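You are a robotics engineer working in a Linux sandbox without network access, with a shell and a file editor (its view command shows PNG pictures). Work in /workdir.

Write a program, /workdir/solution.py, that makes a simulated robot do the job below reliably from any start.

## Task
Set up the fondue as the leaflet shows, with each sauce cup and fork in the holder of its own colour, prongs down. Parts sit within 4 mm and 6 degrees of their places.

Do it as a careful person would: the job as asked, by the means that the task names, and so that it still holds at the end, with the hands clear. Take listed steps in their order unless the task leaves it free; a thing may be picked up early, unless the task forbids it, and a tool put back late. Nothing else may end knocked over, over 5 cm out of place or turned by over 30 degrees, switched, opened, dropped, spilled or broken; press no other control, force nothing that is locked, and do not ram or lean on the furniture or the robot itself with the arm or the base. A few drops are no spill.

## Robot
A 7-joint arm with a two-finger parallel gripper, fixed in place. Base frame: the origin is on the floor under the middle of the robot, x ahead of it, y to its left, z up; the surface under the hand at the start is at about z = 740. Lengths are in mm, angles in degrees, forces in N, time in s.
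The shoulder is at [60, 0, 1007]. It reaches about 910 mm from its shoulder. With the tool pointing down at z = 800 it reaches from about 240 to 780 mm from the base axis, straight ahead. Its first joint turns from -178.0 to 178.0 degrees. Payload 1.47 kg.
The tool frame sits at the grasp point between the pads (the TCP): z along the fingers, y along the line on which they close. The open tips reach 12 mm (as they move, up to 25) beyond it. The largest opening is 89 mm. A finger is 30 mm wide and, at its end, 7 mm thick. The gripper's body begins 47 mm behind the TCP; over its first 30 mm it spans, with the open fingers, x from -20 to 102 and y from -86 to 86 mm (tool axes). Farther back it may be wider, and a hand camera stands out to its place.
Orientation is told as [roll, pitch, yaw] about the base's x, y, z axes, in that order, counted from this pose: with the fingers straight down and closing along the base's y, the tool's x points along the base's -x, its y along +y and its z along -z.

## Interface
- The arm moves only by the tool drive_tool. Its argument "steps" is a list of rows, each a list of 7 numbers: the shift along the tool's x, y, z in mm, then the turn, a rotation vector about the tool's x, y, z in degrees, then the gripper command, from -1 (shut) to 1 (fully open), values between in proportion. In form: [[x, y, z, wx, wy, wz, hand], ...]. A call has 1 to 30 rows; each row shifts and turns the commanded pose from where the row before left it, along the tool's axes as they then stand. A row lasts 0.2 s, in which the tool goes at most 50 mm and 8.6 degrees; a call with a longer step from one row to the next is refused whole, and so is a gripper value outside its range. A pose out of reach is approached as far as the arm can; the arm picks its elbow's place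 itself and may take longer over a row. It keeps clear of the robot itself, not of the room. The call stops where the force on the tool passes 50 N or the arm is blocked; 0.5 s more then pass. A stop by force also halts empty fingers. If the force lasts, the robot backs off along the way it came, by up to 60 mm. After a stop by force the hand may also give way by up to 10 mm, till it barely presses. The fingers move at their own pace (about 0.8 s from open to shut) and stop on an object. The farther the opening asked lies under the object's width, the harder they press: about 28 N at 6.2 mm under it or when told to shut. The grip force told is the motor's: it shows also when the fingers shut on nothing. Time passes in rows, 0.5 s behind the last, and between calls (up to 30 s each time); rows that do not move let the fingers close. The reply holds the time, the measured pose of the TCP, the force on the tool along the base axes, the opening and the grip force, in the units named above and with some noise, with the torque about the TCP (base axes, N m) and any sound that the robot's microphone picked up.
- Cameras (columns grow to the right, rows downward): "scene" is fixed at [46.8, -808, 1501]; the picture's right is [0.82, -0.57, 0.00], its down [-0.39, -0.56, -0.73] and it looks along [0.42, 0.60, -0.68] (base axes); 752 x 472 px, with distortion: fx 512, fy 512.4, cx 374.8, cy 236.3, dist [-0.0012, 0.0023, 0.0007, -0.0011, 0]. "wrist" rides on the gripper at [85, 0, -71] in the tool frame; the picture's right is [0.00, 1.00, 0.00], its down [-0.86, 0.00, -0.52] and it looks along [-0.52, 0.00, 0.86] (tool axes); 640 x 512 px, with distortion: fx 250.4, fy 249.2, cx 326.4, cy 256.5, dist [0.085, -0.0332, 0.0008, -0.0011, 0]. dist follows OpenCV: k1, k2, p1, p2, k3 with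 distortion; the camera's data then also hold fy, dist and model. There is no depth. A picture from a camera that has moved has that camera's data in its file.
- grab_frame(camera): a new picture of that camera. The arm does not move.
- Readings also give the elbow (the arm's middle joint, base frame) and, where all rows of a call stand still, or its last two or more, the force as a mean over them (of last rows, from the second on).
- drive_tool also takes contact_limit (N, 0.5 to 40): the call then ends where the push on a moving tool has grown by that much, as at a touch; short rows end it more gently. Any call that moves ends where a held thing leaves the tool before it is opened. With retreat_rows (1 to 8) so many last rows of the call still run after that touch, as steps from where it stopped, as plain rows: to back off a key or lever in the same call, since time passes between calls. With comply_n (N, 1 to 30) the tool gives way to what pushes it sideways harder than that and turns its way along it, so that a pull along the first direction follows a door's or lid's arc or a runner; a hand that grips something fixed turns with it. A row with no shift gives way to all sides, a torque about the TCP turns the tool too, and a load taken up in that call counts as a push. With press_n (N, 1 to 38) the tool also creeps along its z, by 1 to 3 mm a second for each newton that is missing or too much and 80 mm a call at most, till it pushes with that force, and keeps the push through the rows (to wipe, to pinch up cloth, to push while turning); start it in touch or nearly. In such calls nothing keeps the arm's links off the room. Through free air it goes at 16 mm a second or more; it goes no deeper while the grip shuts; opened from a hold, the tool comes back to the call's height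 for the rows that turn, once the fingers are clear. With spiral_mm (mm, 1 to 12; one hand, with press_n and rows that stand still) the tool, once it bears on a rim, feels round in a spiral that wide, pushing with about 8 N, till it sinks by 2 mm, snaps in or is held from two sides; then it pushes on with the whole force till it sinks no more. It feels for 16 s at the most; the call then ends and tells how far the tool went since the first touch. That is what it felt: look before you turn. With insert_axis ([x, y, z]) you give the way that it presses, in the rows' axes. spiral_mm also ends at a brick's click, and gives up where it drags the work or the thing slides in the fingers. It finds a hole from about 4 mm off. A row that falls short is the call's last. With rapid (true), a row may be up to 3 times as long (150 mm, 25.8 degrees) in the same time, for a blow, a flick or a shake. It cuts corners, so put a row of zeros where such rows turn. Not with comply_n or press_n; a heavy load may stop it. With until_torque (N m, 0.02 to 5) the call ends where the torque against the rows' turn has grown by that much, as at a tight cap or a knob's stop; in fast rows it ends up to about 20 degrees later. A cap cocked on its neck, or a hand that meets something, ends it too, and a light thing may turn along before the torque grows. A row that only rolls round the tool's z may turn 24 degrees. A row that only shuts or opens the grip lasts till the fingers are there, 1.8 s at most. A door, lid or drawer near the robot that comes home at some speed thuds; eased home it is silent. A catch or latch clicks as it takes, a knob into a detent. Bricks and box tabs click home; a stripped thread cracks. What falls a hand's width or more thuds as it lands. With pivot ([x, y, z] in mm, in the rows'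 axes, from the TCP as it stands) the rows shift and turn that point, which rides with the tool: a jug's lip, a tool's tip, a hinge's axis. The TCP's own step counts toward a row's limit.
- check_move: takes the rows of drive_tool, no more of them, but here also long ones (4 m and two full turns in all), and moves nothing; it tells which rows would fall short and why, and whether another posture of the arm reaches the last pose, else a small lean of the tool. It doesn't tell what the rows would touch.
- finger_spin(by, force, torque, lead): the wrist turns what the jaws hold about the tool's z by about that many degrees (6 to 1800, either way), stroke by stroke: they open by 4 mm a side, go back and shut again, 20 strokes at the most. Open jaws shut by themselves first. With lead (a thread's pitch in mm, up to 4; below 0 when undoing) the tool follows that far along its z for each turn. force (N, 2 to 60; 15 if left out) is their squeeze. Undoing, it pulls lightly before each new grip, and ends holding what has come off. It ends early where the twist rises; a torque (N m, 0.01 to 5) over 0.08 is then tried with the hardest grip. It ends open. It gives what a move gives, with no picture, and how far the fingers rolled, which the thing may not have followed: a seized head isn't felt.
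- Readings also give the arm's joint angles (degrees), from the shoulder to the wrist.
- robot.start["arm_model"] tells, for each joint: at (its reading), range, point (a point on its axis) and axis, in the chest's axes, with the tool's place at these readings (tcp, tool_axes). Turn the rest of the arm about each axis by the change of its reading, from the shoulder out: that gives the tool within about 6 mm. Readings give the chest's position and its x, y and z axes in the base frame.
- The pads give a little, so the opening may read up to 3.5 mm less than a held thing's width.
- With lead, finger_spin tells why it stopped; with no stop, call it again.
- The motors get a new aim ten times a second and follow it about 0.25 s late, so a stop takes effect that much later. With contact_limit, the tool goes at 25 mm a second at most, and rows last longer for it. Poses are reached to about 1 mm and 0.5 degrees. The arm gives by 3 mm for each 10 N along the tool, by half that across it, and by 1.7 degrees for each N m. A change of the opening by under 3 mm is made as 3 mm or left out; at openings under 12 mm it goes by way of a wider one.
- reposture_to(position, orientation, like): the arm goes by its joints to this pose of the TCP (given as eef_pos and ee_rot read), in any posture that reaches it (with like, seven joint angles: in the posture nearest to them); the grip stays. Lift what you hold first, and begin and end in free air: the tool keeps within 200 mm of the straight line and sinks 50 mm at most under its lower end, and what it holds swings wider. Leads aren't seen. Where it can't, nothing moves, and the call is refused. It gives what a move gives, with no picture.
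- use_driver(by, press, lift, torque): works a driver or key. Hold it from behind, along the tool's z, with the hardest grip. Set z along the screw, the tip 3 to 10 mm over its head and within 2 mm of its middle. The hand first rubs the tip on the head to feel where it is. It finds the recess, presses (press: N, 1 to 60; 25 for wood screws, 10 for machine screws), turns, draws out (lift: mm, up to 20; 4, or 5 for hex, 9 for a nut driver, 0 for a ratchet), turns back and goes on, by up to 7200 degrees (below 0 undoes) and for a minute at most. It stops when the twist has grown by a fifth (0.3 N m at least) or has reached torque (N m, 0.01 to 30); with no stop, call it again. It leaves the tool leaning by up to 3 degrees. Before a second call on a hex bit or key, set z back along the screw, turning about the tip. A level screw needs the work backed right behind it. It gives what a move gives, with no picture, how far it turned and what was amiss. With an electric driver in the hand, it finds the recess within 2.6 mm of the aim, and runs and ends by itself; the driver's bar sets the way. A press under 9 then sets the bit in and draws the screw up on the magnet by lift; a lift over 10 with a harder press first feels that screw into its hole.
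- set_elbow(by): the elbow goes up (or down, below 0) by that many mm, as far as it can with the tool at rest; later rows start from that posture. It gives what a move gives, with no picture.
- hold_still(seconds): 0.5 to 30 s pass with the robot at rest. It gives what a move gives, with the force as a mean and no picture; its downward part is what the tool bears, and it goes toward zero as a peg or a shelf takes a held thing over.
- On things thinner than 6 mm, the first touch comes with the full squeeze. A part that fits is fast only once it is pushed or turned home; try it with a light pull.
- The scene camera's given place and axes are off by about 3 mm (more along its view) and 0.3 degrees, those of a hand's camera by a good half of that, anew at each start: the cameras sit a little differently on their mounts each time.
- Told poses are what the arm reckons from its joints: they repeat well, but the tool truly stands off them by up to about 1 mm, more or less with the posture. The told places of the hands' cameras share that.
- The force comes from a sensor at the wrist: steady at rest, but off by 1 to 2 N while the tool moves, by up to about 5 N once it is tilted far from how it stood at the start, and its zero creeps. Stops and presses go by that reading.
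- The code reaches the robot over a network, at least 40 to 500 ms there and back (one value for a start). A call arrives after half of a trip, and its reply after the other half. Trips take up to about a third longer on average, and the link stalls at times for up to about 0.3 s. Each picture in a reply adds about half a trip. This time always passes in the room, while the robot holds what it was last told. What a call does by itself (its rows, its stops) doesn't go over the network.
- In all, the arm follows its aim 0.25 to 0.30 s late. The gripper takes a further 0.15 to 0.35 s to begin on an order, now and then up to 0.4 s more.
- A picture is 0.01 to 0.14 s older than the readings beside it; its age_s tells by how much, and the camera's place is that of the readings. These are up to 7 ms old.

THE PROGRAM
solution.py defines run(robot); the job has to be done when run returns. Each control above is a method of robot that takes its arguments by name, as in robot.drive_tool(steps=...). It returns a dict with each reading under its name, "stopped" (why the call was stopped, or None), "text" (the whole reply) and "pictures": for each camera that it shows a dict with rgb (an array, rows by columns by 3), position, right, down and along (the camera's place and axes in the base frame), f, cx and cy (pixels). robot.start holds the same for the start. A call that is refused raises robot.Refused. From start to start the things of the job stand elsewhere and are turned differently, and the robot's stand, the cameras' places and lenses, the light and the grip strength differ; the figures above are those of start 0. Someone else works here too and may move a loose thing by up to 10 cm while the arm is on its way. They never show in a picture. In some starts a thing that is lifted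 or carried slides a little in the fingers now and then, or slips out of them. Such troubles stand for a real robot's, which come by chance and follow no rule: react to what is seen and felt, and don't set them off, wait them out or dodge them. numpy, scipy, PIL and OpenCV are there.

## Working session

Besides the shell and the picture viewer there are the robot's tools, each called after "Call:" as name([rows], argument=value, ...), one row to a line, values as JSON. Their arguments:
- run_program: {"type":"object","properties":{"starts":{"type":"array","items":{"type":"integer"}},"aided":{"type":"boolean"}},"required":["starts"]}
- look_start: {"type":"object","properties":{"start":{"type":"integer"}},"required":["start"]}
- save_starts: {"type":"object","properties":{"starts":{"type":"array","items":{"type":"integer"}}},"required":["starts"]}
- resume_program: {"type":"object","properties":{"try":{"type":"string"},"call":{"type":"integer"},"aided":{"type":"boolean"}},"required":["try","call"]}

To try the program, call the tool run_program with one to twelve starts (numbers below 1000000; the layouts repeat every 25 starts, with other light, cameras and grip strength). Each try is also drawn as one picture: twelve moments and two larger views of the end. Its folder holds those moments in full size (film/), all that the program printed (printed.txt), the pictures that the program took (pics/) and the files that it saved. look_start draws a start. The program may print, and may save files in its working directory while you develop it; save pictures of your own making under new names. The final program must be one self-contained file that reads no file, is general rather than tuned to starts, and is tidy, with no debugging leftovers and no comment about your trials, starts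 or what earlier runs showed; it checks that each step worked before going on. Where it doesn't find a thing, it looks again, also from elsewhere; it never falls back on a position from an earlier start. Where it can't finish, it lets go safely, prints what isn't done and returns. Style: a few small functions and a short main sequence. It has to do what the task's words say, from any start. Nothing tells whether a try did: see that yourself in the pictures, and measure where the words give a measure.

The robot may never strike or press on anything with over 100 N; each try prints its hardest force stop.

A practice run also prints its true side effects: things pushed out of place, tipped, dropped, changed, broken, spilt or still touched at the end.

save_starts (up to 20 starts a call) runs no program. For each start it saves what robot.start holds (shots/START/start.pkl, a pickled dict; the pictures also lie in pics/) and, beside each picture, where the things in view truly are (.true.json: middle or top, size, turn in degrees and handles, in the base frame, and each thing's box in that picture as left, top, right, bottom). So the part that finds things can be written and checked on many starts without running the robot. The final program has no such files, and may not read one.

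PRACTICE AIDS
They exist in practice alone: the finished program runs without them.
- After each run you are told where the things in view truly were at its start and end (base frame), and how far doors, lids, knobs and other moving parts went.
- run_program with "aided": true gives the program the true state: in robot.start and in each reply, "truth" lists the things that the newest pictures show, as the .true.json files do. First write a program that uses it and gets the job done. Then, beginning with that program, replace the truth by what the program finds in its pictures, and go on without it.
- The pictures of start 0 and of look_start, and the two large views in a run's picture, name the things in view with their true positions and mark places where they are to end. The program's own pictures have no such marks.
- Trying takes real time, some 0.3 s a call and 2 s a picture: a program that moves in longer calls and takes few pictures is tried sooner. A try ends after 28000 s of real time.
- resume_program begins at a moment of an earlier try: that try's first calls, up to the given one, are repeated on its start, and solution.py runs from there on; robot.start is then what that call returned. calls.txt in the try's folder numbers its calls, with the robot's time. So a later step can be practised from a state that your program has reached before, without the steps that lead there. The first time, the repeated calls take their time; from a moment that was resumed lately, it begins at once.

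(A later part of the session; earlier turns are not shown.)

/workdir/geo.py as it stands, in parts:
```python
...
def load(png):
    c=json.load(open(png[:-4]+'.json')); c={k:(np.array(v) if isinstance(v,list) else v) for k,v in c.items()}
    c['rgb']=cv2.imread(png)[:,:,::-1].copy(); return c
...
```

View /workdir/v/b.png

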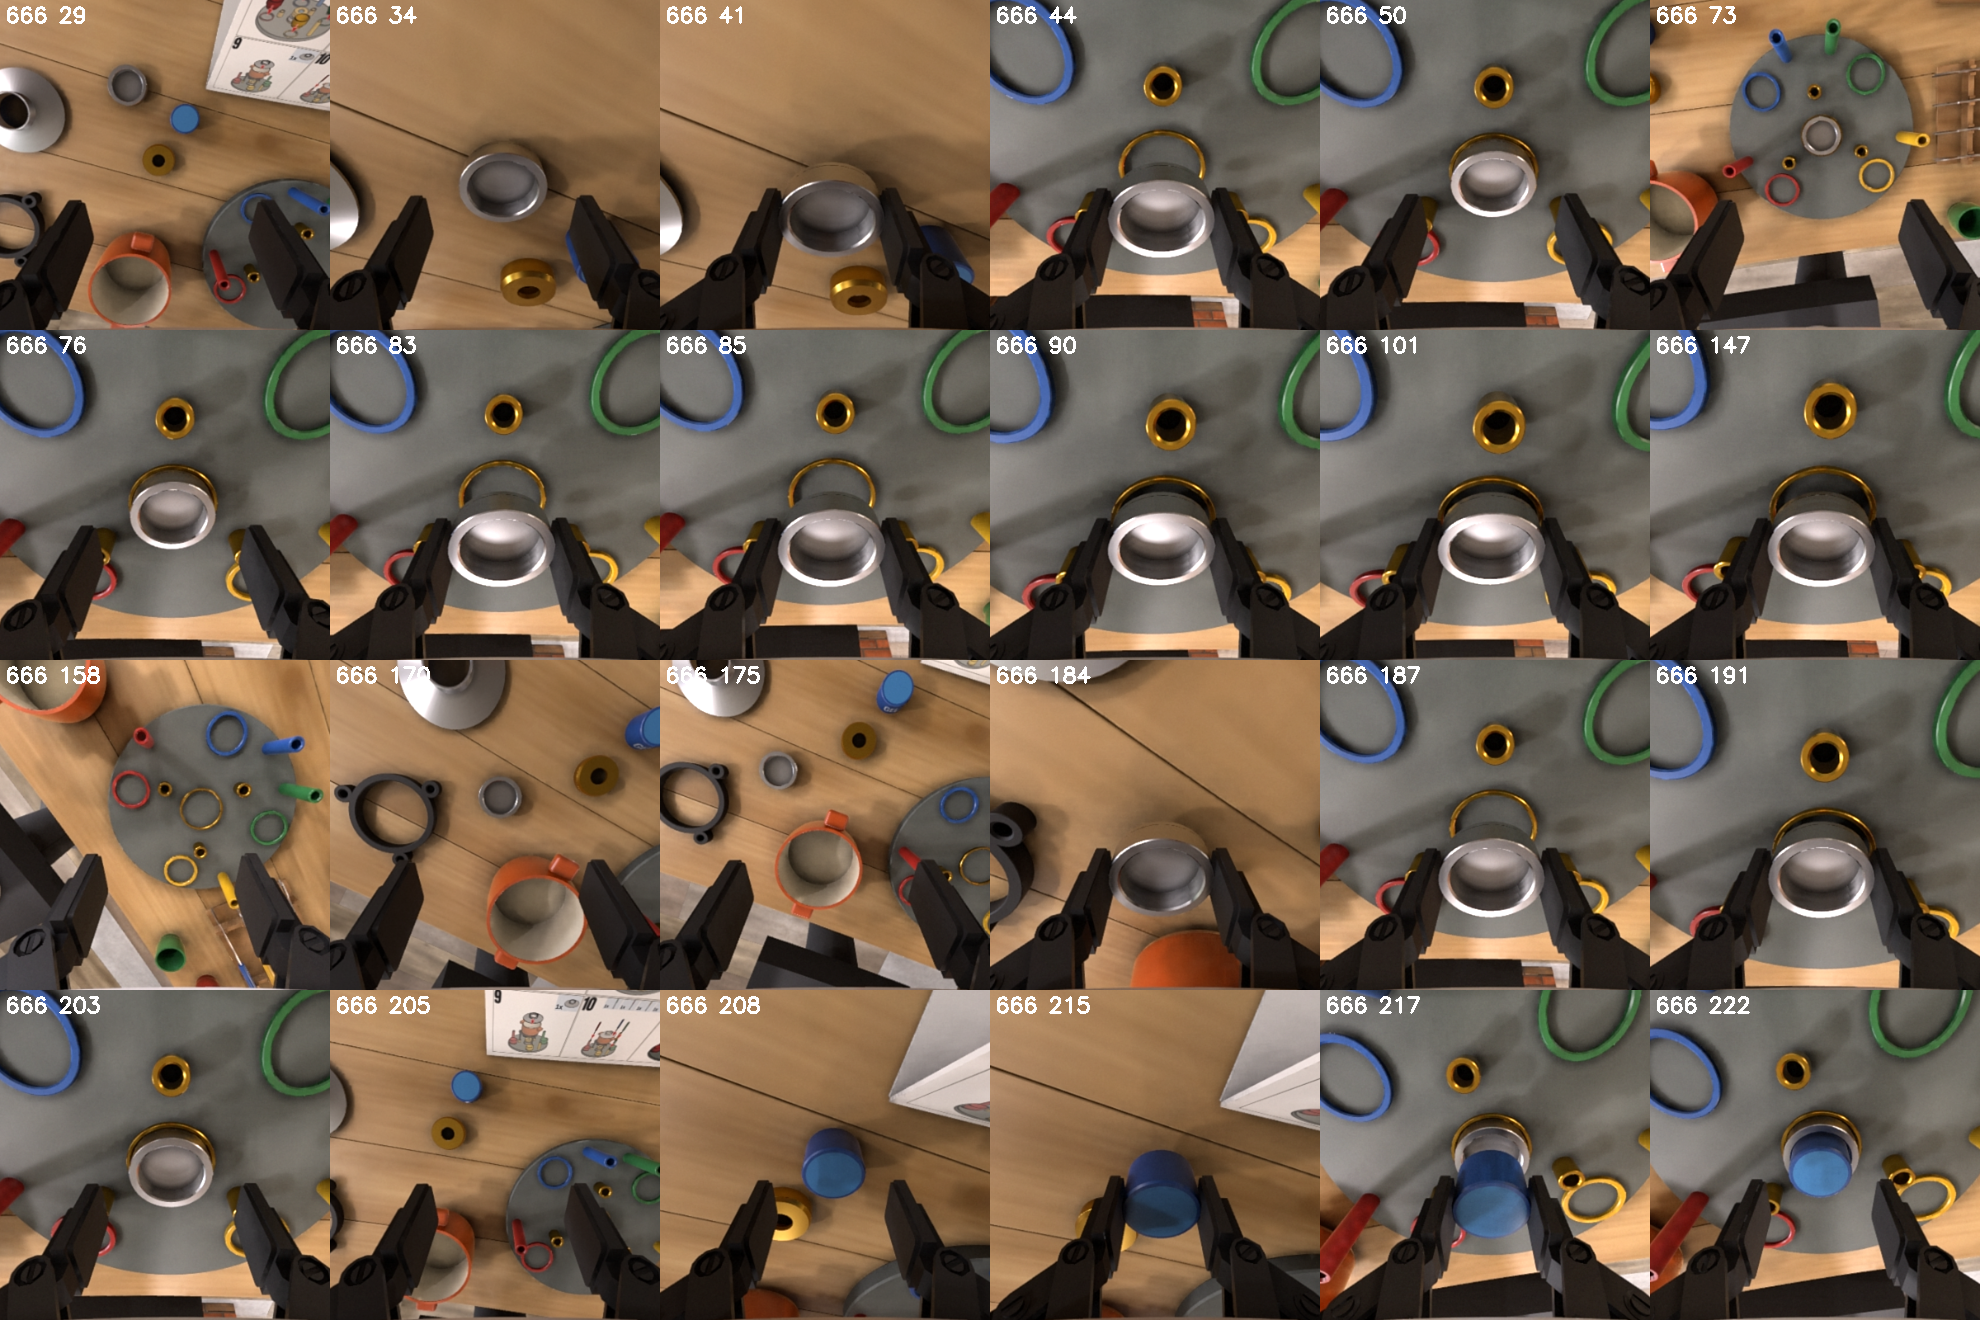

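```bash
cd /workdir && cat > /tmp/m.py <<'EOF'
import cv2,numpy as np,sys,glob,json
def tile(d,n,crop=(60,460,120,520)):
    im=cv2.imread(f'{d}/pics/{n:03d}_wrist.png')[crop[0]:crop[1],crop[2]:crop[3]]
    im=np.clip(im*(95/np.median(im)),0,255).astype(np.uint8); im=cv2.resize(im,(380,380))
    cv2.putText(im,f'{d[-3:]} {n}',(5,22),0,0.7,(255,255,255),2); return im
def nums(d): return sorted(int(f.split('/')[-1][:-10]) for f in glob.glob(d+'/pics/*_wrist.png'))
T=[]
for s,c in ((663,(480,-50)),(666,(489,-68))):
    d=f'runs/067_start{s}'; near=[]
    for n in nums(d):
        j=json.load(open(f'{d}/pics/{n:03d}_wrist.json')); p=np.array(j['position'])
        if np.hypot(*(p[:2]-c))<100 and p[2]<945: near.append((n,int(p[2])))
    print(s,near[:30])
    ns=[n for n,_ in near]
    ns=[n for n in ns if n>205][:5] if s==666 else ns[2:7]
    T+=[tile(d,n) for n in ns]
for s in (650,659,674):
    d=f'runs/067_start{s}'; T.append(tile(d,nums(d)[-2],(0,512,64,576)))
for s in (650,659):
    d=f'runs/067_start{s}'; T.append(tile(d,nums(d)[-1],(0,512,64,576)))
while len(T)%5: T.append(0*T[0])
cv2.imwrite('v/b.png',np.vstack([np.hstack(T[i:i+5]) for i in range(0,len(T),5)]))
EOF
python3 /tmp/m.py
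```

```text
663 [(45, 891), (50, 868), (56, 885), (74, 910), (80, 909), (96, 912), (102, 909), (116, 893), (122, 903), (156, 902), (161, 904)]
666 [(44, 894), (50, 889), (76, 891), (83, 896), (85, 893), (90, 863), (101, 858), (105, 859), (116, 859), (121, 862), (132, 862), (136, 864), (147, 862), (187, 894), (191, 867), (203, 892), (217, 908), (222, 908), (236, 913), (242, 908), (255, 900), (260, 903), (305, 902), (310, 903), (363, 943)]
```

View /workdir/v/b.png

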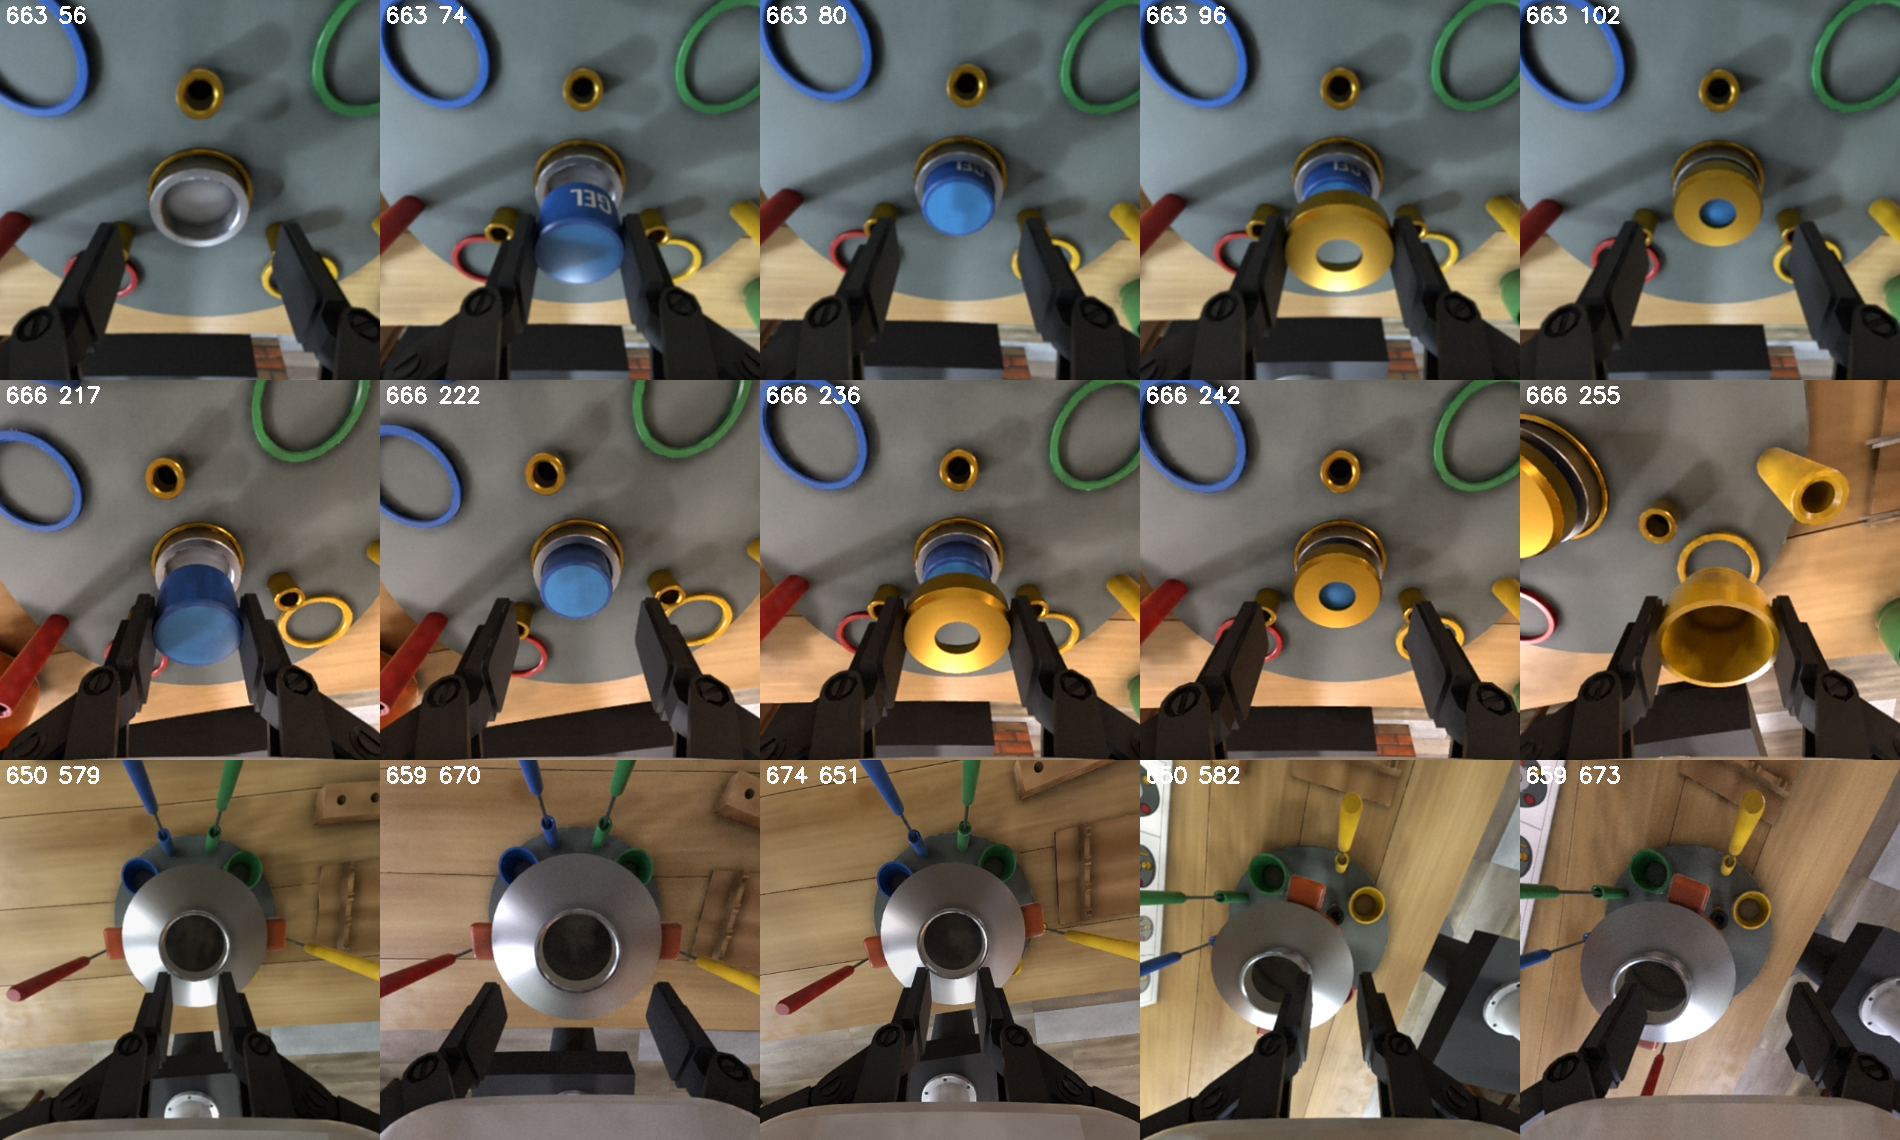

